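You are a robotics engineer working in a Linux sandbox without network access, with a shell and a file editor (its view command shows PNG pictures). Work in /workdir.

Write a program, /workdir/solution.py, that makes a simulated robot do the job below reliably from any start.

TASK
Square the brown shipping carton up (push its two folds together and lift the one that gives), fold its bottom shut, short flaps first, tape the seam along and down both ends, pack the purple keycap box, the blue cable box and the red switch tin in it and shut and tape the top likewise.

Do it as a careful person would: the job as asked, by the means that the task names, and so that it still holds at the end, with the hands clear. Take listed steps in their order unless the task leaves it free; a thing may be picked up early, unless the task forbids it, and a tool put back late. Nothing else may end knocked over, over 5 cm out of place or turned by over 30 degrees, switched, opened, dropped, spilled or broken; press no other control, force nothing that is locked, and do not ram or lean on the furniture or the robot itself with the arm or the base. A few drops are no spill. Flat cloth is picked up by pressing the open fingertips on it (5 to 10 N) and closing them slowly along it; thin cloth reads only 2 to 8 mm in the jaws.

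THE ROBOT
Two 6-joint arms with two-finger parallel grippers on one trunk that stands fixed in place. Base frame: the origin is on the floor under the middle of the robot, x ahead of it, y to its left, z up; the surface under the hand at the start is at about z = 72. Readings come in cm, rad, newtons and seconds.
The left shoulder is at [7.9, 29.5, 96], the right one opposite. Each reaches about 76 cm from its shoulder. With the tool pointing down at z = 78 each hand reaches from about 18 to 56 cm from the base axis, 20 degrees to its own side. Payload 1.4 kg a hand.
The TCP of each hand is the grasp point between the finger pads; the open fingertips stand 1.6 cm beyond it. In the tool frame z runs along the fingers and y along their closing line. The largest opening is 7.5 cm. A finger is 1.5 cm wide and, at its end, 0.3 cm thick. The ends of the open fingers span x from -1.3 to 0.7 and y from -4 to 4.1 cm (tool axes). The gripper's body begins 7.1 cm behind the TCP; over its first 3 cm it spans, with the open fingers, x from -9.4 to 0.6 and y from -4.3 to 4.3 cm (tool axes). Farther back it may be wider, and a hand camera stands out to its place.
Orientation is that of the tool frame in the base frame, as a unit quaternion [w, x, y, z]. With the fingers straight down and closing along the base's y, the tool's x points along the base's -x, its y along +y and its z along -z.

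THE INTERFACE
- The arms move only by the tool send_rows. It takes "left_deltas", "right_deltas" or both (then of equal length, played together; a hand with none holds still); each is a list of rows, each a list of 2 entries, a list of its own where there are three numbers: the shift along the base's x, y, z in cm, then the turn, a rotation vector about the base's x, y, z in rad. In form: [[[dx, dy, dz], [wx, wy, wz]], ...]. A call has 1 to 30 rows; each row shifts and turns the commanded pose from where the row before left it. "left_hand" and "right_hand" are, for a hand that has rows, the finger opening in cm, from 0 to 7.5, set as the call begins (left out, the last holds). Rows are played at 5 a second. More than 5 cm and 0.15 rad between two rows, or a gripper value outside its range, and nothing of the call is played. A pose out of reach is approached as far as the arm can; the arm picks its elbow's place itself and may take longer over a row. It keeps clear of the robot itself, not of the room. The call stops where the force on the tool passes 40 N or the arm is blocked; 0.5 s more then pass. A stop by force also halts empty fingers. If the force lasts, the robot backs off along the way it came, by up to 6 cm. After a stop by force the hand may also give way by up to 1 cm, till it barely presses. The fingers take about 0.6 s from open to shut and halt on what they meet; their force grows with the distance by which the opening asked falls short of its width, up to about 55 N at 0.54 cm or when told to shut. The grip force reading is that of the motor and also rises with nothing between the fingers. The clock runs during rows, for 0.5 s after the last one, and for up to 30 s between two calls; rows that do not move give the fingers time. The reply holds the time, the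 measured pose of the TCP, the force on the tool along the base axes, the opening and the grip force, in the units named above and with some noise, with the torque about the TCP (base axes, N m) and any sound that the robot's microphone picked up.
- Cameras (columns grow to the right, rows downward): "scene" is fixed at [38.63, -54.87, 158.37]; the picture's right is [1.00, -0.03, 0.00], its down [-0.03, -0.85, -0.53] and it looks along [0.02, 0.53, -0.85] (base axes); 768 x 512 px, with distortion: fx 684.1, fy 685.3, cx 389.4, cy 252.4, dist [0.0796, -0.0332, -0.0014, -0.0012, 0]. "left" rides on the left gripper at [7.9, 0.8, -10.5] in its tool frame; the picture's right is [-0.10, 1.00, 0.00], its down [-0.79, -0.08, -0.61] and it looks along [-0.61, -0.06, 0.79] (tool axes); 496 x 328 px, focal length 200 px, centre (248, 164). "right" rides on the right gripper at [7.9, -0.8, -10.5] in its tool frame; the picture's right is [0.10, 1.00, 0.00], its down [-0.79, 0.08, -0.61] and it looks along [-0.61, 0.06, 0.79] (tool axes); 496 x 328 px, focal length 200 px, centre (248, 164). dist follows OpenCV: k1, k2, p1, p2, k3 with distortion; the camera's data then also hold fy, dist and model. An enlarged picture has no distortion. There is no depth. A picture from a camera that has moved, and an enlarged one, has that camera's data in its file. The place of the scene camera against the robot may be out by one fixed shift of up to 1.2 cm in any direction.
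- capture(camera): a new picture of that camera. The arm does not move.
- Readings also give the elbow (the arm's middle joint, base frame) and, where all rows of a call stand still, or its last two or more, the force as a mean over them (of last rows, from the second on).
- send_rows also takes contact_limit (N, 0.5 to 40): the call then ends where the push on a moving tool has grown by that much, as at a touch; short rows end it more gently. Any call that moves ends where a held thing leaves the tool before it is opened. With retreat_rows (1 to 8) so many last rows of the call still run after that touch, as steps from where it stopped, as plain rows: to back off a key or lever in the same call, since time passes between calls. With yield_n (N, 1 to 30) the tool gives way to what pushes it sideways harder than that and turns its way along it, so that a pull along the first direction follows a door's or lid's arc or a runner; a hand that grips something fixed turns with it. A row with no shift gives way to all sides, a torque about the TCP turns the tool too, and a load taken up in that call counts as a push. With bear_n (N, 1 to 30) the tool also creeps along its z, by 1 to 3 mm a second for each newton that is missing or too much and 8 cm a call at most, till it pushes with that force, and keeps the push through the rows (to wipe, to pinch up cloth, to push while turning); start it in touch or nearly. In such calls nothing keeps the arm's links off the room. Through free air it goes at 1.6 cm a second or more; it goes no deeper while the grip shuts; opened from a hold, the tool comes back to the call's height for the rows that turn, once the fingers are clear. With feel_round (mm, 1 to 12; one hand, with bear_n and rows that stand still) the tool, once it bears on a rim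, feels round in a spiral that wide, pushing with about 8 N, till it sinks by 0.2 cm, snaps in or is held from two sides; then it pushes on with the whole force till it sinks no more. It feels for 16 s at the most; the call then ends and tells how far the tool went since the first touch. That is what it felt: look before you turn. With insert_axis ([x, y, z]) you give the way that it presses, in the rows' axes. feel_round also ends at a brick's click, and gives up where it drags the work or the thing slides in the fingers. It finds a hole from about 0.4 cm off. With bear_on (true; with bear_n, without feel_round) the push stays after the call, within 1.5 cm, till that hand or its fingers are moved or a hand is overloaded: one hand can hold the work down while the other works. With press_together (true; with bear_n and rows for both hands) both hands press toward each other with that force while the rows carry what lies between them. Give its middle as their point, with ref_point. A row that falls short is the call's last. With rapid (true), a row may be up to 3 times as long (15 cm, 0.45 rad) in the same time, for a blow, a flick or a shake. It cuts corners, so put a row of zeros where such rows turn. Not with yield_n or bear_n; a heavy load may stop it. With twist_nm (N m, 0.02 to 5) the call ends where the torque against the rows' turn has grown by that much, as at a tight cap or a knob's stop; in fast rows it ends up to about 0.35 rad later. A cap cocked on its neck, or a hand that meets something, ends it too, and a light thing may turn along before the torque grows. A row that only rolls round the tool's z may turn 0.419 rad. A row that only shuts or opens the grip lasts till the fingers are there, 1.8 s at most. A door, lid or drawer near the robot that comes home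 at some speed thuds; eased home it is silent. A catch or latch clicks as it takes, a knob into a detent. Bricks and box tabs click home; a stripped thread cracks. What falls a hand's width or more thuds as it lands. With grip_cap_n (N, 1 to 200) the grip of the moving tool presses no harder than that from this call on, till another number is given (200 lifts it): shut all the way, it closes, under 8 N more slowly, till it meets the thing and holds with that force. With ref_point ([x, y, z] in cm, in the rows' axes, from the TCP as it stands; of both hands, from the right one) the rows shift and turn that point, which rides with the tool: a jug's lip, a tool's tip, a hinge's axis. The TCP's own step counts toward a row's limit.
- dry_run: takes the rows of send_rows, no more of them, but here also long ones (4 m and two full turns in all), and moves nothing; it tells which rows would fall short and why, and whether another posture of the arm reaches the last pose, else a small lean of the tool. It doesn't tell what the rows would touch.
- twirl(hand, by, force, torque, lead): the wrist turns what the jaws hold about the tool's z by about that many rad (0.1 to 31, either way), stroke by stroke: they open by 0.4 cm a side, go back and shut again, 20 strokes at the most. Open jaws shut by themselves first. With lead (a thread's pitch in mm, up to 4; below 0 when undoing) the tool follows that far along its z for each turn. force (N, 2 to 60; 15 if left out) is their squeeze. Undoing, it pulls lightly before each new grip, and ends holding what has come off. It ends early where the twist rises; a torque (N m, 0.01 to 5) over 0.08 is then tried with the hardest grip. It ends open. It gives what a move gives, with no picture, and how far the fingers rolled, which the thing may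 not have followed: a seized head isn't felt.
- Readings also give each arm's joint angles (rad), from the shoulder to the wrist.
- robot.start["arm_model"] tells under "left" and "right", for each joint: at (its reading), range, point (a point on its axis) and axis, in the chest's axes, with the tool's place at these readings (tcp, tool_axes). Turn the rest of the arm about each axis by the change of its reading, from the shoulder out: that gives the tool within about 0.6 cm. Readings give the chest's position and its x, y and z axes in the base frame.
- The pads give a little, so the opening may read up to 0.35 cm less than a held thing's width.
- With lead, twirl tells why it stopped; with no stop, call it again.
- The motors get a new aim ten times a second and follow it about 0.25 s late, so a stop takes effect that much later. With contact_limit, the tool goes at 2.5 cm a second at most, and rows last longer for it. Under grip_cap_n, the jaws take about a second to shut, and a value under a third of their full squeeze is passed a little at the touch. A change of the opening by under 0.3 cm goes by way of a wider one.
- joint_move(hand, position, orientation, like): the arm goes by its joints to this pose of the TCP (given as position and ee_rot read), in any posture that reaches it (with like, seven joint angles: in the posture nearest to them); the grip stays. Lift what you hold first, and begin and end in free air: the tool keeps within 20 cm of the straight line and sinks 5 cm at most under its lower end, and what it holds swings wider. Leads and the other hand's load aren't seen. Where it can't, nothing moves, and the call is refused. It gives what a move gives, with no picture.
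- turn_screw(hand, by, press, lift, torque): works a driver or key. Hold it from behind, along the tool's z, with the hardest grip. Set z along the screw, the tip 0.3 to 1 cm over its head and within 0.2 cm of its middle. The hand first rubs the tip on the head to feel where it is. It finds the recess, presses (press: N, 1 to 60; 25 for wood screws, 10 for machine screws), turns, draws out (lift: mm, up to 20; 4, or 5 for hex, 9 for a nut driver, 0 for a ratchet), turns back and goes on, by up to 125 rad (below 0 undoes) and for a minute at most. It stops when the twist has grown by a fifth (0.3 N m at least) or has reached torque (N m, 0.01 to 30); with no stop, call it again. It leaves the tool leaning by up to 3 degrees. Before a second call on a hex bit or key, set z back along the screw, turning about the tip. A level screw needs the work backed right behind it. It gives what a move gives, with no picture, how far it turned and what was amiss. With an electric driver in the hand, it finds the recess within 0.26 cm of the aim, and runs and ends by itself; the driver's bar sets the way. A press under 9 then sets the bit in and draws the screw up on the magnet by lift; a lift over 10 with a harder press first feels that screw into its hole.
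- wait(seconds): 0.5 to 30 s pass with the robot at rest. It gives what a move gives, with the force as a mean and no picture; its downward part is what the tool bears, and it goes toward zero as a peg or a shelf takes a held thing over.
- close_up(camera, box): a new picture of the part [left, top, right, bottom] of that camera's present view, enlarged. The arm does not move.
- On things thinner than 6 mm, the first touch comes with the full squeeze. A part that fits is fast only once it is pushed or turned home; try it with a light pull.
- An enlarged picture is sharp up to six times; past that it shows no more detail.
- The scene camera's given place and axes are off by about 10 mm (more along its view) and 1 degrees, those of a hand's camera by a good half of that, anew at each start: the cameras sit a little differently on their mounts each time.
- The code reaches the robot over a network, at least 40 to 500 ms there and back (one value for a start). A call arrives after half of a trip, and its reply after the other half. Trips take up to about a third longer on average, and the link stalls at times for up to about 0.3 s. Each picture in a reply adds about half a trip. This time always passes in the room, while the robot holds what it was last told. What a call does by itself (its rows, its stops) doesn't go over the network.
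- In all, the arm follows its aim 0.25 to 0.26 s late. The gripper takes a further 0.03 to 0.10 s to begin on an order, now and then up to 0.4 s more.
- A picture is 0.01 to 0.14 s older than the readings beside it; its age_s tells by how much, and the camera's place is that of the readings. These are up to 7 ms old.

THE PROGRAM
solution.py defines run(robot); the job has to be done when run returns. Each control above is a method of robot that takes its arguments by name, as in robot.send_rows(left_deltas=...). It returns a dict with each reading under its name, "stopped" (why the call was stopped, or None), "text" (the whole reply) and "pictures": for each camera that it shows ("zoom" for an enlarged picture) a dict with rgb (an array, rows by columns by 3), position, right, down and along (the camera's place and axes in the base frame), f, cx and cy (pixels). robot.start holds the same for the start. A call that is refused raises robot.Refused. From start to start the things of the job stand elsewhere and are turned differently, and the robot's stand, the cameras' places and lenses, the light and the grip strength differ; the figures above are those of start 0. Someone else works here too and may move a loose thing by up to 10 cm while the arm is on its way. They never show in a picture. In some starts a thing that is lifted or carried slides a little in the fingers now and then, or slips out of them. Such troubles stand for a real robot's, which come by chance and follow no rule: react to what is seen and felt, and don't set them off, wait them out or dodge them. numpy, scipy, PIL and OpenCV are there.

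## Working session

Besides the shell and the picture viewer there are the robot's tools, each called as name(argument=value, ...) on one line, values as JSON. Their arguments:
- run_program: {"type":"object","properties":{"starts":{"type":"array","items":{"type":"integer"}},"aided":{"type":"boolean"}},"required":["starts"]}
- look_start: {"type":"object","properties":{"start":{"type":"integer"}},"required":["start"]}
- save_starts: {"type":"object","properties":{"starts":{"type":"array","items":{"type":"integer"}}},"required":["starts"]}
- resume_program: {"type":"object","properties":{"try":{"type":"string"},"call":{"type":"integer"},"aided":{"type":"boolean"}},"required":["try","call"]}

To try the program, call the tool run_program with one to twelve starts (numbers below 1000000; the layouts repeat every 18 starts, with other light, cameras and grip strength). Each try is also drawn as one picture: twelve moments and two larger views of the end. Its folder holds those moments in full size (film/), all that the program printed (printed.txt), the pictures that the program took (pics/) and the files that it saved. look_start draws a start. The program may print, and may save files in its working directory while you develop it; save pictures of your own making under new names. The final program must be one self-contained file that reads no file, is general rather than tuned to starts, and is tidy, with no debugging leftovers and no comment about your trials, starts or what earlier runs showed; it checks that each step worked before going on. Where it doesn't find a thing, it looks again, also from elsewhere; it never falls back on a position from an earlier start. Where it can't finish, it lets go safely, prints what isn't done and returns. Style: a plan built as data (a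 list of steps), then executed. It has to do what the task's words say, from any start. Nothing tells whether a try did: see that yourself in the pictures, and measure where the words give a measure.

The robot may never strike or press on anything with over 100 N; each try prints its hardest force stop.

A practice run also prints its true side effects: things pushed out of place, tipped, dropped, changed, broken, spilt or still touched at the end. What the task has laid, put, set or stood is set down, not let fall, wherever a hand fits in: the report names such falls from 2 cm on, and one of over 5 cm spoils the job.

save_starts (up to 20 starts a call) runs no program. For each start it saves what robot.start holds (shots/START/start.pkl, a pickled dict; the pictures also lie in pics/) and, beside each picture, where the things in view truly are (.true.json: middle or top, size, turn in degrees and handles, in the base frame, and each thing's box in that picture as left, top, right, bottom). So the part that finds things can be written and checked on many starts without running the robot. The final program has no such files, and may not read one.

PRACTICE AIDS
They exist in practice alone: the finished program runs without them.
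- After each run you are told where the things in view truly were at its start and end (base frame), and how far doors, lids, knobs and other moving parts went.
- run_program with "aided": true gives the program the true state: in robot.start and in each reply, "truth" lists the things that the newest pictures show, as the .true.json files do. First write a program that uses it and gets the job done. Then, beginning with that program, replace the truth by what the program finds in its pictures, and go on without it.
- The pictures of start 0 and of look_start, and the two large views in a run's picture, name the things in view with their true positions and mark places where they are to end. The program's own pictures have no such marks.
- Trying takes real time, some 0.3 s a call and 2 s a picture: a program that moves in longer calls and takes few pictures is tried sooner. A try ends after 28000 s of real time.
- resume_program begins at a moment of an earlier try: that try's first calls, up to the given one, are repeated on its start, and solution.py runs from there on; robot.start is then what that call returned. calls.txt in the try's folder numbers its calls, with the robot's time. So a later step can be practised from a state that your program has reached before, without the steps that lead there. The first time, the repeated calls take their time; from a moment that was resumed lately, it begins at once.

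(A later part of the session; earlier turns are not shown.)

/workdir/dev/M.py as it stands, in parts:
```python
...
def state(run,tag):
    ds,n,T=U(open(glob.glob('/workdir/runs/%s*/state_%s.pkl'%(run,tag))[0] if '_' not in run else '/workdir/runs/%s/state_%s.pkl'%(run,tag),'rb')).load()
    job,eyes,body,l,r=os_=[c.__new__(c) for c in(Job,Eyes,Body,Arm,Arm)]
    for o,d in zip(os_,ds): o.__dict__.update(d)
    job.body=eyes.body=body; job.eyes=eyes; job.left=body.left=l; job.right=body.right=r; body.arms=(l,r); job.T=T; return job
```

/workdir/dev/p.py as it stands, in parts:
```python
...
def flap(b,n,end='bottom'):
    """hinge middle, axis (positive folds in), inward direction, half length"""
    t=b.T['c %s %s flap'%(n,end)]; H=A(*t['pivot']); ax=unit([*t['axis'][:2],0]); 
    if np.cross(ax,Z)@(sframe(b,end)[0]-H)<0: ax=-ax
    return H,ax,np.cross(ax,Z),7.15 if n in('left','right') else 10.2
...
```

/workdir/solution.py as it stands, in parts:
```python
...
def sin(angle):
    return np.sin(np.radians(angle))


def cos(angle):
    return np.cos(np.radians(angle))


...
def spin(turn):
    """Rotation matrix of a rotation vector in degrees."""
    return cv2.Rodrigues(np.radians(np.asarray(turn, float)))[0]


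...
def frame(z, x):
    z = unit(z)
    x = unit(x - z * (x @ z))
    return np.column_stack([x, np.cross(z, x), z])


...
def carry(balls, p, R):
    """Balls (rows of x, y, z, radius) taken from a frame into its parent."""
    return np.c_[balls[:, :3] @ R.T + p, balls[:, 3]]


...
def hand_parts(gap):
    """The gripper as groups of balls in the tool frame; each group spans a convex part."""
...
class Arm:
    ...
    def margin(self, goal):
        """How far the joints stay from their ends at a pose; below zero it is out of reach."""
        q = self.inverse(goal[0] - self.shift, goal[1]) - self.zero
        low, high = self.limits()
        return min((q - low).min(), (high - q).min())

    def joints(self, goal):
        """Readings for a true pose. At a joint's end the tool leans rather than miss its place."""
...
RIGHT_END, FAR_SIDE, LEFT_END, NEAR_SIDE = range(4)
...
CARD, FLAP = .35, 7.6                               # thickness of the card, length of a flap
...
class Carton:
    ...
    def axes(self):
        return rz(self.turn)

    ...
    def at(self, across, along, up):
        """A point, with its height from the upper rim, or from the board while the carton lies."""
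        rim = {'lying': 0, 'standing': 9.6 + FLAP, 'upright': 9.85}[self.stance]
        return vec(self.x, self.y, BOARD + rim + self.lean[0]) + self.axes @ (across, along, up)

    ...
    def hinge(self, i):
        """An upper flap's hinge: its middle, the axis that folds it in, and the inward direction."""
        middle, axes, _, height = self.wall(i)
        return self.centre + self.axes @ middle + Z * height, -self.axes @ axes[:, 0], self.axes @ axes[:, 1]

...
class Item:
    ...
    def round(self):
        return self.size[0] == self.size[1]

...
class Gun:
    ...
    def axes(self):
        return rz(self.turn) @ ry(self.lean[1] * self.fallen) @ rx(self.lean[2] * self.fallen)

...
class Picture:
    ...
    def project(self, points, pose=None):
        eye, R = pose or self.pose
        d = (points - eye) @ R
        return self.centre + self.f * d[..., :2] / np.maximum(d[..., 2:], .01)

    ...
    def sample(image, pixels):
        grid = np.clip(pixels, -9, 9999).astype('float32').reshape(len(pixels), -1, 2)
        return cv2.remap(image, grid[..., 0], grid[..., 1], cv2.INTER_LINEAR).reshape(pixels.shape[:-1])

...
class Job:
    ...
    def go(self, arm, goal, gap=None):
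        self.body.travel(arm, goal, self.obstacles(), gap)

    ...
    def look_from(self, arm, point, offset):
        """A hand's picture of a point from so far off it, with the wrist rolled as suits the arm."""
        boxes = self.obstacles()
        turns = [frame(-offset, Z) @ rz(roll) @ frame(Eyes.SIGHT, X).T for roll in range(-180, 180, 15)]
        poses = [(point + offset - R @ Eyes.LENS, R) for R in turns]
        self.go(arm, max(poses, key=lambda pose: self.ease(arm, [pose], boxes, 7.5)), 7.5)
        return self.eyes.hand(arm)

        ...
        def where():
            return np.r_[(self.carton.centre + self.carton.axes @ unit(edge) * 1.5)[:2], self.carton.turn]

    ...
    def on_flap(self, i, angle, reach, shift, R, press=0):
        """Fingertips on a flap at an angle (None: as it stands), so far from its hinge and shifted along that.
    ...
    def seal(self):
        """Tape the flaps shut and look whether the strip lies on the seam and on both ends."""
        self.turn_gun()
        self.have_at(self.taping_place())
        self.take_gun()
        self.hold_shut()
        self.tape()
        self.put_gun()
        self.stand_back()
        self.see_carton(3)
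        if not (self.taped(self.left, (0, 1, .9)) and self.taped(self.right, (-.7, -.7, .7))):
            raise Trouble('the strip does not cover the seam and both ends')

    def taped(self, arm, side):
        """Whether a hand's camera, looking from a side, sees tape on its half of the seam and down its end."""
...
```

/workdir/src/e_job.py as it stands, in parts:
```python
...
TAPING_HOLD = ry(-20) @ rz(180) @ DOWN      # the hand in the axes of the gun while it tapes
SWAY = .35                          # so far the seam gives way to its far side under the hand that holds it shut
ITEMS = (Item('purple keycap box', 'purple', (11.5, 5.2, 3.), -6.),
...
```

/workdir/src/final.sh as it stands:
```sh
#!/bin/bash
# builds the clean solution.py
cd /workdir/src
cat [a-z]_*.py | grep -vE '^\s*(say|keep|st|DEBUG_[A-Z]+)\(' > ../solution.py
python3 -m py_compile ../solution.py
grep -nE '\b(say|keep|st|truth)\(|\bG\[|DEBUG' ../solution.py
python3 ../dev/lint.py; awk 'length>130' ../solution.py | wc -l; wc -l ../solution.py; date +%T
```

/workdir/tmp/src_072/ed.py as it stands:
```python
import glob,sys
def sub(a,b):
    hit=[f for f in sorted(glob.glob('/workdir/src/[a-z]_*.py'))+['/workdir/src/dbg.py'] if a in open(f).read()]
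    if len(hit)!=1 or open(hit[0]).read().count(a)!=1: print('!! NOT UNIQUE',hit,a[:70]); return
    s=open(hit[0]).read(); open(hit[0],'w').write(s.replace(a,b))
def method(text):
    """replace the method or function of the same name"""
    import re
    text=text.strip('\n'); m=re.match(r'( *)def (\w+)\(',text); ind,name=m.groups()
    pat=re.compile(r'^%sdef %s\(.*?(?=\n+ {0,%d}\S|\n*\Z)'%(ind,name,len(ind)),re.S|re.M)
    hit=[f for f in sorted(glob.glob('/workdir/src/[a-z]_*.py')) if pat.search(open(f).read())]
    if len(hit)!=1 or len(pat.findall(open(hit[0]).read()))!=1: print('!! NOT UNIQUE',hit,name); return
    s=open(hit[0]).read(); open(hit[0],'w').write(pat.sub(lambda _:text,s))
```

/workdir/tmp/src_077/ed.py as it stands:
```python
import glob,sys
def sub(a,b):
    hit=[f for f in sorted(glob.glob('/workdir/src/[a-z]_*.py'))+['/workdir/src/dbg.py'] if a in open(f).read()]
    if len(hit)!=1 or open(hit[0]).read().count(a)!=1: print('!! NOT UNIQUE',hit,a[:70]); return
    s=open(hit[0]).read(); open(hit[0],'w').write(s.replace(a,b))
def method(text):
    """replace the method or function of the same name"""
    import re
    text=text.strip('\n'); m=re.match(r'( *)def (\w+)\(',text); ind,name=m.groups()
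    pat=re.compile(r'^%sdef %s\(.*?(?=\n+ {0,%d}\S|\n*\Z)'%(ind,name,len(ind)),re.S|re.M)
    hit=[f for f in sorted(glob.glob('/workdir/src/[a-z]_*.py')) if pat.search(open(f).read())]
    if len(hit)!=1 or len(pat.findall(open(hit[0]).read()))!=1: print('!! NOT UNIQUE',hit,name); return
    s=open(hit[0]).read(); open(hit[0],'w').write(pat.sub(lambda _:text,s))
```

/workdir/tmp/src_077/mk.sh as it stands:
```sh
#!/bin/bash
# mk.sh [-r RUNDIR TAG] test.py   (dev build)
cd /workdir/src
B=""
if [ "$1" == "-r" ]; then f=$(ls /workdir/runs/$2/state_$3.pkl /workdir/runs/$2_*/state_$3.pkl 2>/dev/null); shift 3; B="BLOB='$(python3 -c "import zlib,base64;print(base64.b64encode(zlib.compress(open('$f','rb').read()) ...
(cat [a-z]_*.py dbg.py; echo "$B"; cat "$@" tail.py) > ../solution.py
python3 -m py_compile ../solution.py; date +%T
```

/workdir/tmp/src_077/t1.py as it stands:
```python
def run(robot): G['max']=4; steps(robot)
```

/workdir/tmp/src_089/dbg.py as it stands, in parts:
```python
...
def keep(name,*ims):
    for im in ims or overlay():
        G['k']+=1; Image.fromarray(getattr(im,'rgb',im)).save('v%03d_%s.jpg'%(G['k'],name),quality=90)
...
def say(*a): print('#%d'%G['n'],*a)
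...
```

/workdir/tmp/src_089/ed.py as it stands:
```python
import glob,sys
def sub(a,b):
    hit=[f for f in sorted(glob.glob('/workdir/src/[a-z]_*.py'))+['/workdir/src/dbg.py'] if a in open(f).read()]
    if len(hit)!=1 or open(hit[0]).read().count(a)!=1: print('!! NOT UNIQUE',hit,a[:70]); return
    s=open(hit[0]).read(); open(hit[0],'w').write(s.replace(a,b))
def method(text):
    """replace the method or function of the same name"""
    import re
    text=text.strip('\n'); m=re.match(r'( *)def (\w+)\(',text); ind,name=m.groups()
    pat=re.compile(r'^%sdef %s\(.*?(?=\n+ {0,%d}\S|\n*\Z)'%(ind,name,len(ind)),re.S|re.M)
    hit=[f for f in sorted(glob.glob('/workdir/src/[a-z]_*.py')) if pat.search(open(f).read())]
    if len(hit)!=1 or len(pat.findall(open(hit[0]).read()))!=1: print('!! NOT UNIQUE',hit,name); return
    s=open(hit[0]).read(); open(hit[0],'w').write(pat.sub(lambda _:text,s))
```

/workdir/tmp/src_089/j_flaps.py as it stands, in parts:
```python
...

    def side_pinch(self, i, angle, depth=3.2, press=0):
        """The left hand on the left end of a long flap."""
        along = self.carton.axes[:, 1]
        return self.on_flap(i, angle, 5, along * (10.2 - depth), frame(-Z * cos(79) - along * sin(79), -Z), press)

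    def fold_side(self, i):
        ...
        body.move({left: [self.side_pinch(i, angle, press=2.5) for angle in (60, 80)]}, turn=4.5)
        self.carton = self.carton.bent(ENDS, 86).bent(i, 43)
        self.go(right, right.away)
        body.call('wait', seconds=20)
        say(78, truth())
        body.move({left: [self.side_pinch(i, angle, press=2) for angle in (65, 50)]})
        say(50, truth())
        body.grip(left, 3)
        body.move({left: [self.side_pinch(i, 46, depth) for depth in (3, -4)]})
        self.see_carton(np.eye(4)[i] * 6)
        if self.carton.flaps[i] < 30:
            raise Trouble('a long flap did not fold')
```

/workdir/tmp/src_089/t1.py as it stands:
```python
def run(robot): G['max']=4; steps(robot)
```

```bash
cd /workdir && cat > /tmp/e.py <<'E'
from ed import *
method('''    def taped(self, arm, aim, offset):
        """Whether a hand's camera, looking at a point of the carton, sees tape on its half of the seam and down its end."""
        carton = self.carton
        picture = self.look_from(arm, carton.at(*aim), carton.axes @ offset)
        self.go(arm, arm.away)
        line = [(along, CARD) for along in (1, 3, 5, 7, 9)] + [(10.5, -down) for down in (1.5, 2.5, 3.7)]
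        points = [[carton.at(across, along * arm.sign, up) for across in (0, -5.3, 5.3)] for along, up in line]
        pixels = picture.project(np.array(points))
        warm = np.where(picture.sample(picture.free, pixels) > .9, picture.sample(cv2.split(picture.chroma)[0], pixels), np.nan)
        contrast = warm[:, 0] - np.fmin(warm[:, 1], warm[:, 2])
        say('taped', arm.name, contrast * 10); keep('tape', picture)
        return (contrast > .2).sum() > 4 and not (contrast < .2).any()
''')
sub("""        if not (self.taped(self.left, (0, 1, .9)) and self.taped(self.right, (-.7, -.7, .7))):
""","""        views = (self.left, (0, 7, 0), (0, 20, 11.7)), (self.right, (0, -10.5, -3), (-12.7, -12.7, 12.7))
        if not all(self.taped(*view) for view in views):
""")
E
cd src && PYTHONPATH=.:$PYTHONPATH python3 /tmp/e.py && ./mk.sh t1.py; cd ..; cat > /tmp/w.py <<'E'
import sys,glob,json,os,re; sys.path.insert(0,'dev')
from M import *
from scipy.spatial import ConvexHull
np.set_printoptions(linewidth=200,precision=2,suppress=True)
def dist(parts,pts):
    best=9
    for part in parts:
        h=ConvexHull(part[:,:3],qhull_options='QJ'); best=min(best,((pts@h.equations[:,:3].T+h.equations[:,3]).max(1)-.2).min())
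    return best
for tag in (10,20):
  job=state('089_start243',tag); c=job.carton; print(c.flaps,c.place,c.stance); arm=job.left
  for tilt,depth,reach in (79,3.2,5),(79,2.6,5),(79,2.6,4.6),(83,2.7,4.8),(85,2.8,4.8),(87,3,4.8),(87,3.2,5):
    def pose(i,a,d=depth):
        along=c.axes[:,1]; return job.on_flap(i,a,reach,along*(10.2-d),frame(-Z*cos(tilt)-along*sin(tilt),-Z))
    m,ax,_=c.hinge(FAR_SIDE); edge=np.array([m+spin(ax*45)@Z*r+c.axes[:,1]*a for r in(6,7,FLAP) for a in np.arange(5,10.4,.25)])
    rim=np.array([c.at(x,a,0) for x in np.arange(-7,7.1,.5) for a in (7,8,9,10,10.4)])
    P=lambda i,a:[carry(p,*pose(i,a)[:2]) for p in hand_parts(.3)[:4]]
    print(tilt,depth,reach,'far flap %.1f'%min(dist(P(NEAR_SIDE,a),edge) for a in range(30,81,3)),'rim@77 %.1f'%dist(P(NEAR_SIDE,77),rim),
      'margins',[round(min(arm.margin(pose(i,a,d)) for a,d in((0,-4),(0,depth),(30,depth),(60,depth),(80,depth),(46,-4))),2) for i in(FAR_SIDE,NEAR_SIDE)],
      'q5',[round(float(max(abs(arm.joints(pose(i,a))[3:5]).max() for a in(0,30,60,80))),2) for i in(FAR_SIDE,NEAR_SIDE)])
E
python3 /tmp/w.py; cp tmp/solution_092.py solution.py; grep -n side_pinch src/[a-z]_*.py | cut -c1-60
```

```text
19:36:03
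[87.8  45.59 84.49 -2.14] [44.82 -9.96  8.61] standing
79 3.2 5 far flap 1.1 rim@77 -0.1 margins [np.float64(0.12), np.float64(0.23)] q5 [1.41, 1.26]
79 2.6 5 far flap 1.5 rim@77 0.1 margins [np.float64(0.11), np.float64(0.23)] q5 [1.42, 1.27]
79 2.6 4.6 far flap 1.7 rim@77 -0.1 margins [np.float64(0.12), np.float64(0.23)] q5 [1.41, 1.27]
83 2.7 4.8 far flap 2.0 rim@77 -0.1 margins [np.float64(0.11), np.float64(0.25)] q5 [1.42, 1.22]
85 2.8 4.8 far flap 2.0 rim@77 -0.1 margins [np.float64(0.11), np.float64(0.27)] q5 [1.42, 1.27]
87 3 4.8 far flap 2.1 rim@77 -0.2 margins [np.float64(0.11), np.float64(0.23)] q5 [1.42, 1.3]
87 3.2 5 far flap 1.9 rim@77 -0.1 margins [np.float64(0.11), np.float64(0.24)] q5 [1.42, 1.3]
[86.75 44.74 85.35 -2.3 ] [44.41 -9.86  4.32] upright
79 3.2 5 far flap 0.5 rim@77 -0.1 margins [np.float64(-0.06), np.float64(0.16)] q5 [1.53, 1.34]
79 2.6 5 far flap 1.0 rim@77 -0.0 margins [np.float64(-0.07), np.float64(0.16)] q5 [1.53, 1.35]
79 2.6 4.6 far flap 1.2 rim@77 -0.1 margins [np.float64(-0.06), np.float64(0.16)] q5 [1.53, 1.35]
83 2.7 4.8 far flap 1.5 rim@77 -0.1 margins [np.float64(-0.06), np.float64(0.17)] q5 [1.53, 1.33]
85 2.8 4.8 far flap 1.6 rim@77 -0.2 margins [np.float64(-0.05), np.float64(0.15)] q5 [1.53, 1.38]
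87 3 4.8 far flap 1.7 rim@77 -0.2 margins [np.float64(-0.05), np.float64(0.11)] q5 [1.53, 1.43]
87 3.2 5 far flap 1.4 rim@77 -0.2 margins [np.float64(-0.05), np.float64(0.12)] q5 [1.53, 1.42]
src/j_flaps.py:117:    def side_pinch(self, i, angle, depth=
src/j_flaps.py:128:        self.approach(lambda: self.see_ca
src/j_flaps.py:129:        body.move({left: self.side_pinch(
src/j_flaps.py:131:        body.move({left: self.side_pinch(
src/j_flaps.py:142:        body.move({left: [self.side_pinch
src/j_flaps.py:146:        body.move({left: [self.side_pinch
src/j_flaps.py:151:        body.move({left: [self.side_pinch
src/j_flaps.py:154:        body.move({left: [self.side_pinch
```

```bash
cd /workdir && python3 - <<'E'
def rep(f,a,b):
    s=open(f).read()
    if b in s and a not in s: return
    assert s.count(a)==1,(f,a,s.count(a)); open(f,'w').write(s.replace(a,b))
rep('src/j_flaps.py',"def side_pinch(self, i, angle, depth=3.2, press=0):","def side_pinch(self, i, angle, depth=2.8, press=0):")
rep('src/j_flaps.py','''"""The left hand on the left end of a long flap."""''','''"""The left hand on the left end of a long flap, so shallow that its fingers' flare passes the other long flap."""''')
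rep('src/j_flaps.py',"self.on_flap(i, angle, 5, along * (10.2 - depth), frame(-Z * cos(79) - along * sin(79), -Z), press)","self.on_flap(i, angle, 4.9, along * (10.2 - depth), frame(-Z * cos(83) - along * sin(83), -Z), press)")
rep('src/j_flaps.py',"for depth in (3, -4)]","for depth in (2.6, -4)]")
rep('src/e_job.py',"SWAY = .35 ","SWAY = .25 ")
E
cd src && ./final.sh; cd ..; diff tmp/solution_092.py solution.py | cut -c1-150; cp solution.py tmp/solution_094.py; md5sum solution.py
```

```text
unused top: ['OUTER']
attrs stored only: set()
0
2169 ../solution.py
19:40:17
978c978
< SWAY = .35                          # so far the seam gives way to its far side under the hand that holds it shut
---
> SWAY = .25                          # so far the seam gives way to its far side under the hand that holds it shut
1781,1782c1781,1782
<     def side_pinch(self, i, angle, depth=3.2, press=0):
<         """The left hand on the left end of a long flap."""
---
>     def side_pinch(self, i, angle, depth=2.8, press=0):
>         """The left hand on the left end of a long flap, so shallow that its fingers' flare passes the other long flap."""
1784c1784
<         return self.on_flap(i, angle, 5, along * (10.2 - depth), frame(-Z * cos(79) - along * sin(79), -Z), press)
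---
>         return self.on_flap(i, angle, 4.9, along * (10.2 - depth), frame(-Z * cos(83) - along * sin(83), -Z), press)
1813c1813
<         body.move({left: [self.side_pinch(i, 46, depth) for depth in (3, -4)]})
---
>         body.move({left: [self.side_pinch(i, 46, depth) for depth in (2.6, -4)]})
1935c1935,1936
<         if not (self.taped(self.left, (0, 1, .9)) and self.taped(self.right, (-.7, -.7, .7))):
---
>         views = (self.left, (0, 7, 0), (0, 20, 11.7)), (self.right, (0, -10.5, -3), (-12.7, -12.7, 12.7))
>         if not all(self.taped(*view) for view in views):
1938,1939c1939,1940
<     def taped(self, arm, side):
<         """Whether a hand's camera, looking from a side, sees tape on its half of the seam and down its end."""
---
>     def taped(self, arm, aim, offset):
>         """Whether a hand's camera, looking at a point of the carton, sees tape on its half of the seam and down its end."""
1941c1942
<         picture = self.look_from(arm, carton.at(0, 10.5 * arm.sign, -3), carton.axes @ unit(side) * 22)
---
>         picture = self.look_from(arm, carton.at(*aim), carton.axes @ offset)
2199d1c6993588d48e4a65c62e72c81c  solution.py
```

View /workdir/tmp/ok092.png

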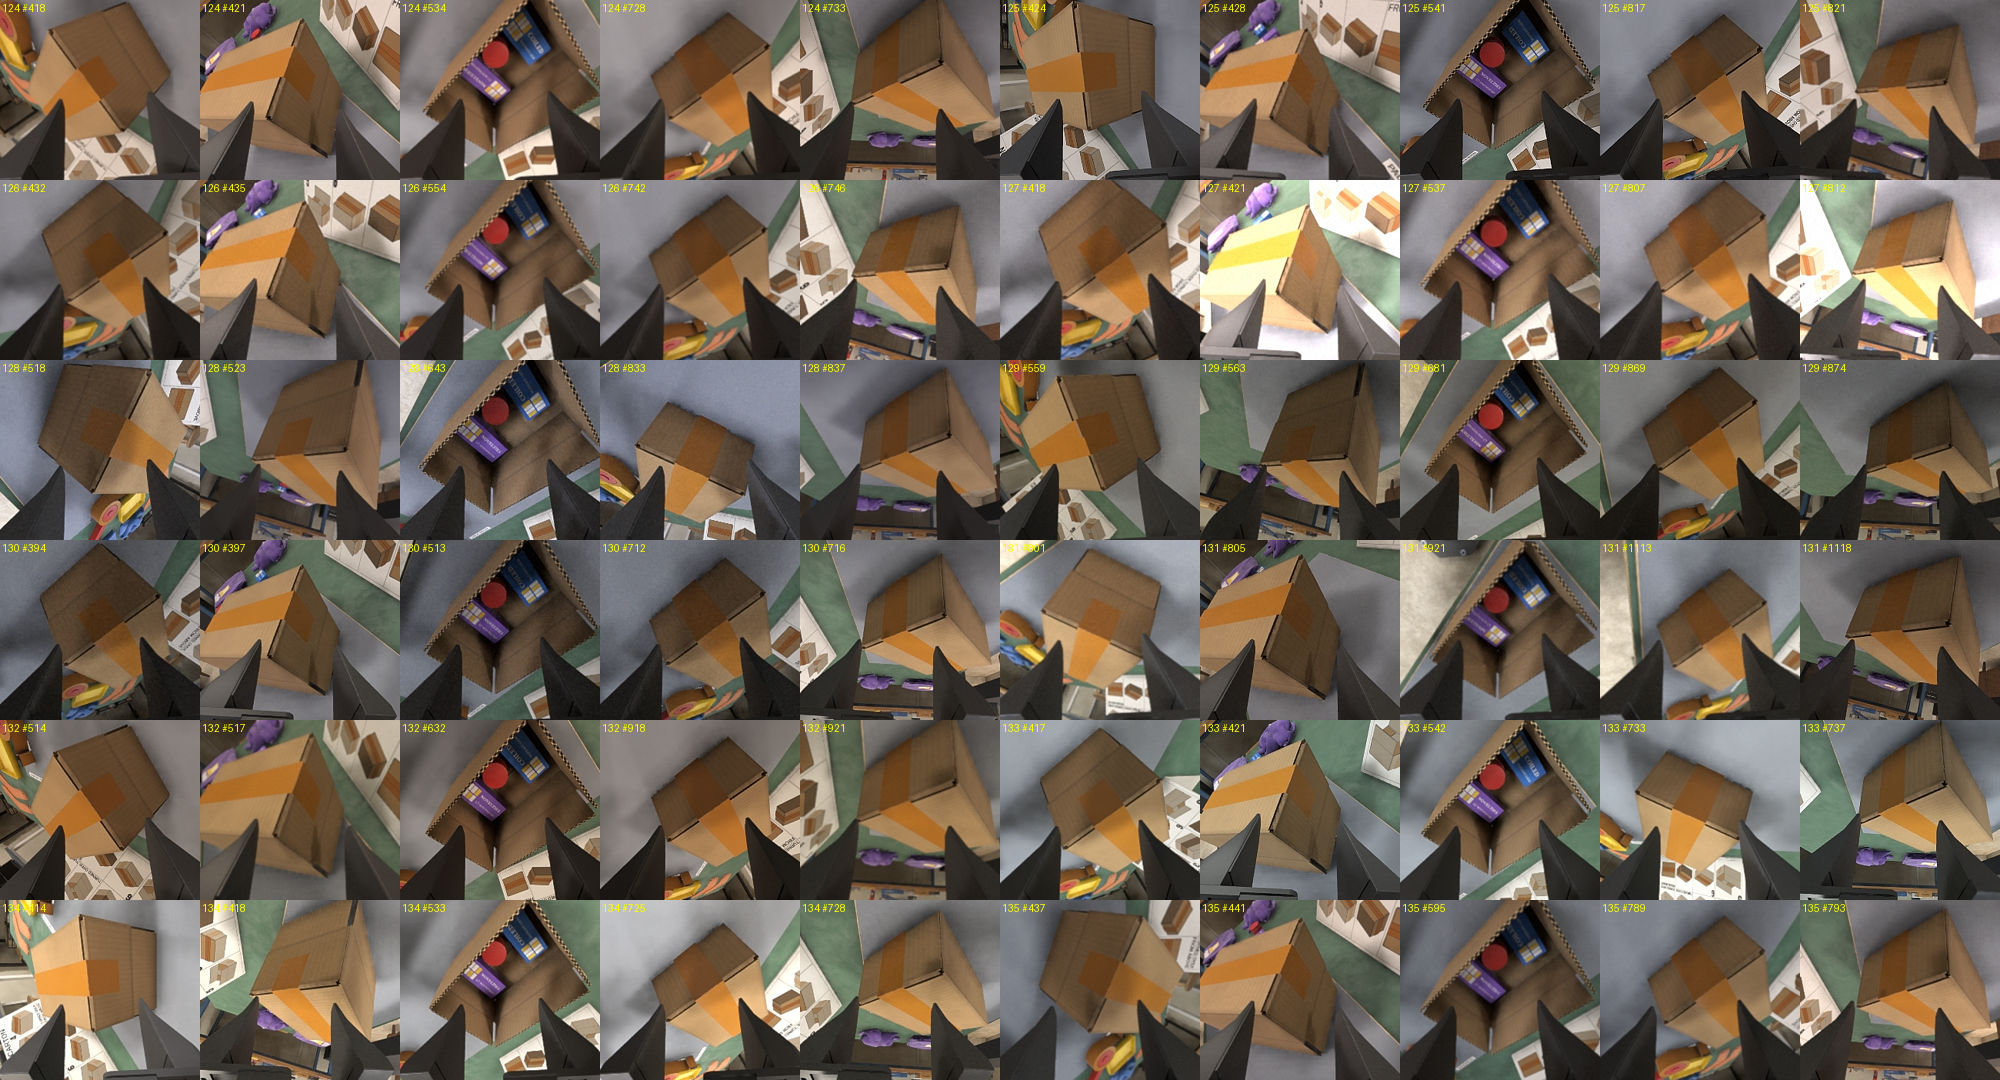

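run_program(starts=[136,137,138,139,140,141,142,143,144,145,146,147])

```text
start 136: the program ran to its end; ended at 1439 s after 744 calls; force stops 1, the hardest at 40 N; side effects: none; picture: runs/094_start136/film.png
truly, at the start (base frame, cm): brown shipping carton middle [44.5, -6.3, 73.1], turned -91.0 degrees; purple keycap box middle [36.7, 18.2, 74.4], turned 145.0 degrees; brown shipping carton inside top [40.3, -6.3, 80.7], turned -91.0 degrees; blue cable box middle [50.1, 26.3, 74.4], turned 38.0 degrees; red switch tin middle [54.0, 14.3, 75.0], turned -171.0 degrees; brown shipping carton left bottom flap middle [36.3, -3.2, 73.7], turned to 0.0 degrees (shut 90.0, open 0.0); brown shipping carton front bottom flap middle [35.8, -6.2, 73.1], turned to 0.0 degrees (shut 90.0, open 0.0); brown shipping carton back bottom flap middle [35.5, -21.1, 74.0], turned to 0.0 degrees (shut 90.0, open 0.0); brown shipping carton left wall middle [44.5, -3.3, 73.7], turned to 2.0 degrees (shut 90.0, open 0.0); brown shipping carton right bottom flap middle [35.8, -24.2, 73.3], turned to -0.0 degrees (shut 90.0, open 0.0); brown shipping carton back wall middle [44.1, -21.3, 74.0], turned to 178.0 degrees (shut 90.0, open 0.0); packing board middle [47.3, -13.9, 72.4], turned -91.0 degrees; brown shipping carton right wall middle [44.1, -24.4, 73.3], turned to 2.0 degrees (shut 90.0, open 0.0); brown shipping carton left top flap middle [52.8, -3.5, 73.7], turned to 0.0 degrees (shut 90.0, open 0.0); brown shipping carton front top flap middle [53.1, -6.5, 73.1], turned to 0.0 degrees (shut 90.0, open 0.0); brown shipping carton back top flap middle [52.8, -21.5, 74.0], turned to 0.0 degrees (shut 90.0, open 0.0)
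truly, at the end (base frame, cm): brown shipping carton middle [51.7, -11.4, 77.9], turned -46.0 degrees; folded purple t-shirt middle [39.5, 59.9, 75.1], turned -89.0 degrees; folded purple t-shirt middle [39.2, 60.2, 73.0], turned -91.0 degrees
truly, parts that move: brown shipping carton left bottom flap turns from 90 (shut) to 0 (open) degrees: 0 at the start, -2.2 to 136.7 on the way, 89.7 at the end; brown shipping carton front bottom flap turns from 90 (shut) to 0 (open) degrees: 0 at the start, -2.2 to 90.3 on the way, 90 at the end; brown shipping carton back bottom flap turns from 90 (shut) to 0 (open) degrees: 0 at the start, -1.5 to 90.3 on the way, 90 at the end; brown shipping carton left wall turns from 90 (shut) to 0 (open) degrees: 2 at the start, 2 to 134 on the way, 89.7 at the end; brown shipping carton right bottom flap turns from 90 (shut) to 0 (open) degrees: -0 at the start, -0 to 127.8 on the way, 89.7 at the end; brown shipping carton back wall turns from 90 (shut) to 0 (open) degrees: 178 at the start, 46 to 178 on the way, 90.3 at the end; brown shipping carton right wall turns from 90 (shut) to 0 (open) degrees: 2 at the start, 2 to 134 on the way, 89.7 at the end; brown shipping carton left top flap turns from 90 (shut) to 0 (open) degrees: 0 at the start, -1.4 to 131.1 on the way, 89.8 at the end
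Could not tape the top: the strip does not cover the seam and both ends
Could not put the tape gun back: stopped in row 1 (right hand): the force on the tool passed its limit at 40 N (the readings are from after the stop); the commanded pose is now the measured one
The carton is packed and taped.

start 137: the program ran to its end; ended at 1992 s after 995 calls; force stops 0; side effects: none; picture: runs/094_start137/film.png
truly, at the start (base frame, cm): brown shipping carton middle [46.7, -13.6, 73.1], turned -46.0 degrees; purple keycap box middle [43.1, 14.8, 74.4], turned -11.0 degrees; brown shipping carton inside top [43.7, -16.5, 80.7], turned -46.0 degrees; blue cable box middle [54.8, 18.5, 74.6], turned -67.0 degrees; red switch tin middle [33.4, 6.0, 75.0], turned 11.0 degrees; brown shipping carton left bottom flap middle [38.7, -17.1, 73.7], turned to 0.0 degrees (shut 90.0, open 0.0); brown shipping carton front bottom flap middle [40.5, -19.5, 73.1], turned to 0.0 degrees (shut 90.0, open 0.0); brown shipping carton left wall middle [44.7, -11.4, 73.7], turned to 2.0 degrees (shut 90.0, open 0.0); packing board middle [48.0, -19.9, 72.4], turned -92.0 degrees; brown shipping carton back bottom flap middle [50.9, -30.4, 74.0], turned to 0.0 degrees (shut 90.0, open 0.0); brown shipping carton back wall middle [57.1, -24.4, 74.0], turned to 178.0 degrees (shut 90.0, open 0.0); brown shipping carton left top flap middle [50.6, -5.7, 73.7], turned to 0.0 degrees (shut 90.0, open 0.0); brown shipping carton front top flap middle [53.0, -7.6, 73.1], turned to 0.0 degrees (shut 90.0, open 0.0); folded purple t-shirt middle [39.5, 54.9, 75.1], turned -89.0 degrees; folded purple t-shirt middle [39.2, 55.2, 73.0], turned -91.0 degrees; brown shipping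 carton back top flap middle [63.3, -18.4, 74.0], turned to 0.0 degrees (shut 90.0, open 0.0)
truly, at the end (base frame, cm): brown shipping carton middle [51.1, -11.1, 77.9], turned -46.0 degrees; purple keycap box middle [49.1, -21.4, 75.1], turned 45.0 degrees; brown shipping carton back top flap middle [42.2, -19.7, 85.0], turned to 52.6 degrees (shut 90.0, open 0.0); brown shipping carton back wall middle [40.0, -21.8, 77.9], turned to 90.3 degrees (shut 90.0, open 0.0)
truly, parts that move: brown shipping carton left bottom flap turns from 90 (shut) to 0 (open) degrees: 0 at the start, -2.2 to 131.4 on the way, 89.7 at the end; brown shipping carton front bottom flap turns from 90 (shut) to 0 (open) degrees: 0 at the start, -1.3 to 90.3 on the way, 89.9 at the end; brown shipping carton left wall turns from 90 (shut) to 0 (open) degrees: 2 at the start, 2 to 133.6 on the way, 89.7 at the end; brown shipping carton back bottom flap turns from 90 (shut) to 0 (open) degrees: 0 at the start, -2 to 90.3 on the way, 89.9 at the end; brown shipping carton back wall turns from 90 (shut) to 0 (open) degrees: 178 at the start, 46.4 to 178 on the way, 90.3 at the end; brown shipping carton left top flap turns from 90 (shut) to 0 (open) degrees: 0 at the start, -1.9 to 131.1 on the way, 87.1 at the end; brown shipping carton front top flap turns from 90 (shut) to 0 (open) degrees: 0 at the start, -0.5 to 86 on the way, 49.9 at the end; brown shipping carton back top flap turns from 90 (shut) to 0 (open) degrees: 0 at the start, -2.1 to 90.3 on the way, 52.6 at the end
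Could not pack the red switch tin: stopped in row 12 (left hand): the held thing left the tool; the commanded pose is now the measured one
Could not tape the top: stopped in row 30 (right hand): the held thing left the tool; the commanded pose is now the measured one
Could not tape the top: the tape gun has fallen so that it cannot be taken
Could not tape the top: the tape gun is not to be seen
Could not tape the top: the tape gun is not to be seen
Could not tape the top: the tape gun is not to be seen
Could not tape the top: the tape gun is not to be seen
Could not put the tape gun back: the tape gun is not to be seen
Could not put the tape gun back: the tape gun is not to be seen
Could not put the tape gun back: the tape gun is not to be seen
Could not put the tape gun back: the tape gun is not to be seen
Could not put the tape gun back: the tape gun is not to be seen
Could not put the tape gun back: the tape gun is not to be seen
Not done: tape the top; put the tape gun back

start 138: the program ran to its end; ended at 1477 s after 663 calls; force stops 0; side effects: none; picture: runs/094_start138/film.png
truly, at the start (base frame, cm): brown shipping carton middle [40.3, -2.2, 73.1], turned -93.0 degrees; purple keycap box middle [42.1, 16.5, 74.4], turned 171.0 degrees; brown shipping carton inside top [36.1, -1.9, 80.7], turned -93.0 degrees; blue cable box middle [46.9, 29.9, 74.5], turned -113.0 degrees; red switch tin middle [60.3, 24.0, 75.0], turned -89.0 degrees; brown shipping carton front bottom flap middle [31.7, -1.7, 73.1], turned to 0.0 degrees (shut 90.0, open 0.0); brown shipping carton left bottom flap middle [32.3, 1.3, 73.7], turned to 0.0 degrees (shut 90.0, open 0.0); brown shipping carton back bottom flap middle [30.8, -16.6, 74.0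], turned to 0.0 degrees (shut 90.0, open 0.0); brown shipping carton left wall middle [40.5, 0.8, 73.7], turned to 2.0 degrees (shut 90.0, open 0.0); brown shipping carton back wall middle [39.4, -17.2, 74.0], turned to 178.0 degrees (shut 90.0, open 0.0); packing board middle [42.9, -9.9, 72.4], turned -93.0 degrees; brown shipping carton left top flap middle [48.8, 0.3, 73.7], turned to 0.0 degrees (shut 90.0, open 0.0); brown shipping carton front top flap middle [49.0, -2.7, 73.1], turned to 0.0 degrees (shut 90.0, open 0.0); brown shipping carton back top flap middle [48.1, -17.7, 74.0], turned to 0.0 degrees (shut 90.0, open 0.0); red tape gun middle [39.5, -38.5, 75.8], turned 2.0 degrees
truly, at the end (base frame, cm): brown shipping carton middle [51.6, -10.8, 77.9], turned -46.0 degrees; folded purple t-shirt middle [34.5, 59.9, 75.1], turned -89.0 degrees; red tape gun middle [40.7, -38.4, 75.8], turned 1.0 degrees; brown shipping carton back top flap middle [43.4, -18.9, 82.7], turned to 90.0 degrees (shut 90.0, open 0.0)
truly, parts that move: brown shipping carton front bottom flap turns from 90 (shut) to 0 (open) degrees: 0 at the start, -2.3 to 90.3 on the way, 90 at the end; brown shipping carton left bottom flap turns from 90 (shut) to 0 (open) degrees: 0 at the start, 0 to 135.4 on the way, 89.7 at the end; brown shipping carton back bottom flap turns from 90 (shut) to 0 (open) degrees: 0 at the start, -1.5 to 90.3 on the way, 90 at the end; brown shipping carton left wall turns from 90 (shut) to 0 (open) degrees: 2 at the start, 2 to 135 on the way, 89.8 at the end; brown shipping carton back wall turns from 90 (shut) to 0 (open) degrees: 178 at the start, 45 to 178 on the way, 90.2 at the end; brown shipping carton left top flap turns from 90 (shut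) to 0 (open) degrees: 0 at the start, -1.9 to 130.9 on the way, 89.9 at the end; brown shipping carton front top flap turns from 90 (shut) to 0 (open) degrees: 0 at the start, -0.5 to 90.3 on the way, 90.3 at the end; brown shipping carton back top flap turns from 90 (shut) to 0 (open) degrees: 0 at the start, -1.7 to 90.3 on the way, 90 at the end
The carton is packed and taped.

start 139: the program ran to its end; ended at 2453 s after 1137 calls; force stops 0; side effects: none; picture: runs/094_start139/film.png
truly, at the start (base frame, cm): brown shipping carton middle [38.5, -13.6, 73.1], turned -88.0 degrees; purple keycap box middle [40.3, 8.5, 74.4], turned 102.0 degrees; brown shipping carton inside top [34.3, -13.7, 80.7], turned -88.0 degrees; blue cable box middle [58.6, 2.8, 74.7], turned -100.0 degrees; red switch tin middle [29.1, 11.1, 75.0], turned 50.0 degrees; brown shipping carton back bottom flap middle [30.4, -28.8, 74.0], turned to 0.0 degrees (shut 90.0, open 0.0); brown shipping carton back wall middle [39.0, -28.5, 74.0], turned to 178.0 degrees (shut 90.0, open 0.0); brown shipping carton front bottom flap middle [29.9, -13.8, 73.1], turned to 0.0 degrees (shut 90.0, open 0.0); brown shipping carton left bottom flap middle [30.2, -10.8, 73.7], turned to 0.0 degrees (shut 90.0, open 0.0); packing board middle [41.8, -21.0, 72.4], turned -88.0 degrees; brown shipping carton left wall middle [38.5, -10.5, 73.7], turned to 2.0 degrees (shut 90.0, open 0.0); brown shipping carton back top flap middle [47.6, -28.3, 74.0], turned to 0.0 degrees (shut 90.0, open 0.0); brown shipping carton front top flap middle [47.2, -13.3, 73.1], turned to 0.0 degrees (shut 90.0, open 0.0); brown shipping carton left top flap middle [46.7, -10.3, 73.7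], turned to 0.0 degrees (shut 90.0, open 0.0); red tape gun middle [41.0, -49.8, 75.8], turned 7.0 degrees
truly, at the end (base frame, cm): brown shipping carton middle [50.8, -11.4, 77.9], turned -42.0 degrees
truly, parts that move: brown shipping carton back bottom flap turns from 90 (shut) to 0 (open) degrees: 0 at the start, -2.1 to 90.3 on the way, 90 at the end; brown shipping carton back wall turns from 90 (shut) to 0 (open) degrees: 178 at the start, 45 to 178 on the way, 90.1 at the end; brown shipping carton front bottom flap turns from 90 (shut) to 0 (open) degrees: 0 at the start, 0 to 90.3 on the way, 90 at the end; brown shipping carton left bottom flap turns from 90 (shut) to 0 (open) degrees: 0 at the start, -1 to 140.2 on the way, 89.7 at the end; brown shipping carton left wall turns from 90 (shut) to 0 (open) degrees: 2 at the start, 2 to 135 on the way, 89.9 at the end; brown shipping carton back top flap turns from 90 (shut) to 0 (open) degrees: 0 at the start, -1.9 to 90.3 on the way, 90.3 at the end; brown shipping carton front top flap turns from 90 (shut) to 0 (open) degrees: 0 at the start, -6.8 to 90.3 on the way, 90.1 at the end; brown shipping carton left top flap turns from 90 (shut) to 0 (open) degrees: 0 at the start, -4.6 to 131.1 on the way, 90 at the end
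Could not pack the purple keycap box: stopped in row 8 (left hand): the held thing left the tool; the commanded pose is now the measured one
Could not pack the purple keycap box: the purple keycap box is not in the hand
Could not tape the top: the strip does not cover the seam and both ends
Could not tape the top: stopped in row 30 (right hand): the held thing left the tool; the commanded pose is now the measured one
Could not tape the top: stopped in row 30 (right hand): the held thing left the tool; the commanded pose is now the measured one
Could not tape the top: the tape gun has fallen so that it cannot be taken
Could not tape the top: the tape gun is not to be seen
Could not tape the top: the tape gun is not to be seen
Could not put the tape gun back: the tape gun is not to be seen
Could not put the tape gun back: the tape gun is not to be seen
Could not put the tape gun back: the tape gun is not to be seen
Could not put the tape gun back: the tape gun is not to be seen
Could not put the tape gun back: the tape gun is not to be seen
Could not put the tape gun back: the tape gun is not to be seen
Not done: tape the top; put the tape gun back

start 140: the program ran to its end; ended at 1458 s after 698 calls; force stops 0; side effects: none; picture: runs/094_start140/film.png
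truly, at the start (base frame, cm): brown shipping carton middle [35.5, -11.6, 73.1], turned -99.0 degrees; purple keycap box middle [35.2, 11.8, 74.4], turned 154.0 degrees; brown shipping carton inside top [31.4, -10.9, 80.7], turned -99.0 degrees; blue cable box middle [49.5, 12.6, 74.7], turned 4.0 degrees; red switch tin middle [54.0, -3.8, 75.0], turned 119.0 degrees; brown shipping carton left bottom flap middle [27.9, -7.3, 73.7], turned to 0.0 degrees (shut 90.0, open 0.0); brown shipping carton front bottom flap middle [27.0, -10.2, 73.1], turned to 0.0 degrees (shut 90.0, open 0.0); brown shipping carton back bottom flap middle [24.6, -25.0, 74.0], turned to 0.0 degrees (shut 90.0, open 0.0); brown shipping carton back wall middle [33.1, -26.4, 74.0], turned to 178.0 degrees (shut 90.0, open 0.0); brown shipping carton left wall middle [36.0, -8.6, 73.7], turned to 2.0 degrees (shut 90.0, open 0.0); brown shipping carton right bottom flap middle [24.5, -28.0, 73.3], turned to -0.0 degrees (shut 90.0, open 0.0); brown shipping carton right wall middle [32.6, -29.4, 73.3], turned to 2.0 degrees (shut 90.0, open 0.0); packing board middle [37.9, -24.3, 72.4], turned -92.0 degrees; brown shipping carton left top flap middle [44.1, -10.0, 73.7], turned to 0.0 degrees (shut 90.0, open 0.0); brown shipping carton front top flap middle [44.0, -13.0, 73.1], turned to 0.0 degrees (shut 90.0, open 0.0); brown shipping carton back top flap middle [41.6, -27.8, 74.0], turned to 0.0 degrees (shut 90.0, open 0.0)
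truly, at the end (base frame, cm): brown shipping carton middle [51.0, -10.7, 77.9], turned -45.0 degrees; red tape gun middle [36.0, -53.9, 75.8], turned 4.0 degrees; folded purple t-shirt middle [29.5, 49.9, 75.1], turned -89.0 degrees; folded purple t-shirt middle [29.2, 50.2, 73.0], turned -91.0 degrees; folded blue shorts middle [27.0, -96.8, 72.7], turned -91.0 degrees; folded blue shorts middle [28.5, -97.0, 74.3], turned -89.0 degrees; yellow tray middle [52.2, -75.5, 73.5], turned -90.0 degrees; packing board middle [37.9, -24.3, 72.4], turned -92.0 degrees
truly, parts that move: brown shipping carton left bottom flap turns from 90 (shut) to 0 (open) degrees: 0 at the start, -2.6 to 129.8 on the way, 89.7 at the end; brown shipping carton front bottom flap turns from 90 (shut) to 0 (open) degrees: 0 at the start, -1.6 to 90.3 on the way, 90 at the end; brown shipping carton back bottom flap turns from 90 (shut) to 0 (open) degrees: 0 at the start, -2.2 to 90.3 on the way, 90 at the end; brown shipping carton back wall turns from 90 (shut) to 0 (open) degrees: 178 at the start, 45 to 178 on the way, 90.1 at the end; brown shipping carton left wall turns from 90 (shut) to 0 (open) degrees: 2 at the start, 2 to 135 on the way, 89.9 at the end; brown shipping carton right bottom flap turns from 90 (shut) to 0 (open) degrees: -0 at the start, -0.3 to 131.7 on the way, 89.7 at the end; brown shipping carton right wall turns from 90 (shut) to 0 (open) degrees: 2 at the start, 2 to 135 on the way, 89.9 at the end; brown shipping carton left top flap turns from 90 (shut) to 0 (open) degrees: 0 at the start, -1.4 to 128.7 on the way, 89.9 at the end
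The carton is packed and taped.

start 141: the program ran to its end; ended at 1463 s after 742 calls; force stops 0; side effects: none; picture: runs/094_start141/film.png
truly, at the start (base frame, cm): brown shipping carton middle [44.2, 2.1, 73.1], turned -97.0 degrees; purple keycap box middle [24.3, 26.3, 74.4], turned -11.0 degrees; brown shipping carton inside top [40.0, 2.7, 80.7], turned -97.0 degrees; blue cable box middle [23.3, 9.6, 74.7], turned -172.0 degrees; red switch tin middle [43.3, 25.2, 75.0], turned -83.0 degrees; brown shipping carton back bottom flap middle [33.7, -11.6, 74.0], turned to 0.0 degrees (shut 90.0, open 0.0); packing board middle [37.0, -5.0, 72.4], turned -89.0 degrees; brown shipping carton back wall middle [42.3, -12.7, 74.0], turned to 178.0 degrees (shut 90.0, open 0.0); brown shipping carton front bottom flap middle [35.6, 3.3, 73.1], turned to 0.0 degrees (shut 90.0, open 0.0); brown shipping carton left bottom flap middle [36.4, 6.2, 73.7], turned to 0.0 degrees (shut 90.0, open 0.0); brown shipping carton left wall middle [44.6, 5.1, 73.7], turned to 2.0 degrees (shut 90.0, open 0.0); brown shipping carton back top flap middle [50.8, -13.8, 74.0], turned to 0.0 degrees (shut 90.0, open 0.0); brown shipping carton front top flap middle [52.8, 1.0, 73.1], turned to 0.0 degrees (shut 90.0, open 0.0); brown shipping carton left top flap middle [52.8, 4.1, 73.7], turned to 0.0 degrees (shut 90.0, open 0.0); red tape gun middle [35.7, -33.8, 75.8], turned 6.0 degrees; folded purple t-shirt middle [29.5, 64.9, 75.1], turned -89.0 degrees
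truly, at the end (base frame, cm): brown shipping carton middle [51.6, -4.6, 77.9], turned -44.0 degrees; folded purple t-shirt middle [29.5, 64.9, 75.1], turned -89.0 degrees; red tape gun middle [36.0, -33.7, 75.8], turned 6.0 degrees; folded purple t-shirt middle [29.2, 65.2, 73.0], turned -91.0 degrees
truly, parts that move: brown shipping carton back bottom flap turns from 90 (shut) to 0 (open) degrees: 0 at the start, -1.5 to 90.3 on the way, 90 at the end; brown shipping carton back wall turns from 90 (shut) to 0 (open) degrees: 178 at the start, 45 to 178 on the way, 90.1 at the end; brown shipping carton front bottom flap turns from 90 (shut) to 0 (open) degrees: 0 at the start, 0 to 90.3 on the way, 90 at the end; brown shipping carton left bottom flap turns from 90 (shut) to 0 (open) degrees: 0 at the start, -0.6 to 131.8 on the way, 89.7 at the end; brown shipping carton left wall turns from 90 (shut) to 0 (open) degrees: 2 at the start, 2 to 135 on the way, 89.9 at the end; brown shipping carton back top flap turns from 90 (shut) to 0 (open) degrees: 0 at the start, -1.6 to 90.3 on the way, 90 at the end; brown shipping carton front top flap turns from 90 (shut) to 0 (open) degrees: 0 at the start, -1.4 to 90.2 on the way, 90.2 at the end; brown shipping carton left top flap turns from 90 (shut) to 0 (open) degrees: 0 at the start, -1.1 to 131 on the way, 89.8 at the end
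Could not make room on the board: stopped in row 5 (left hand): the held thing left the tool; the commanded pose is now the measured one
Could not make room on the board: stopped in row 4 (left hand): the held thing left the tool; the commanded pose is now the measured one
The carton is packed and taped.

start 142: the program ran to its end; ended at 1303 s after 696 calls; force stops 0; side effects: none; picture: runs/094_start142/film.png
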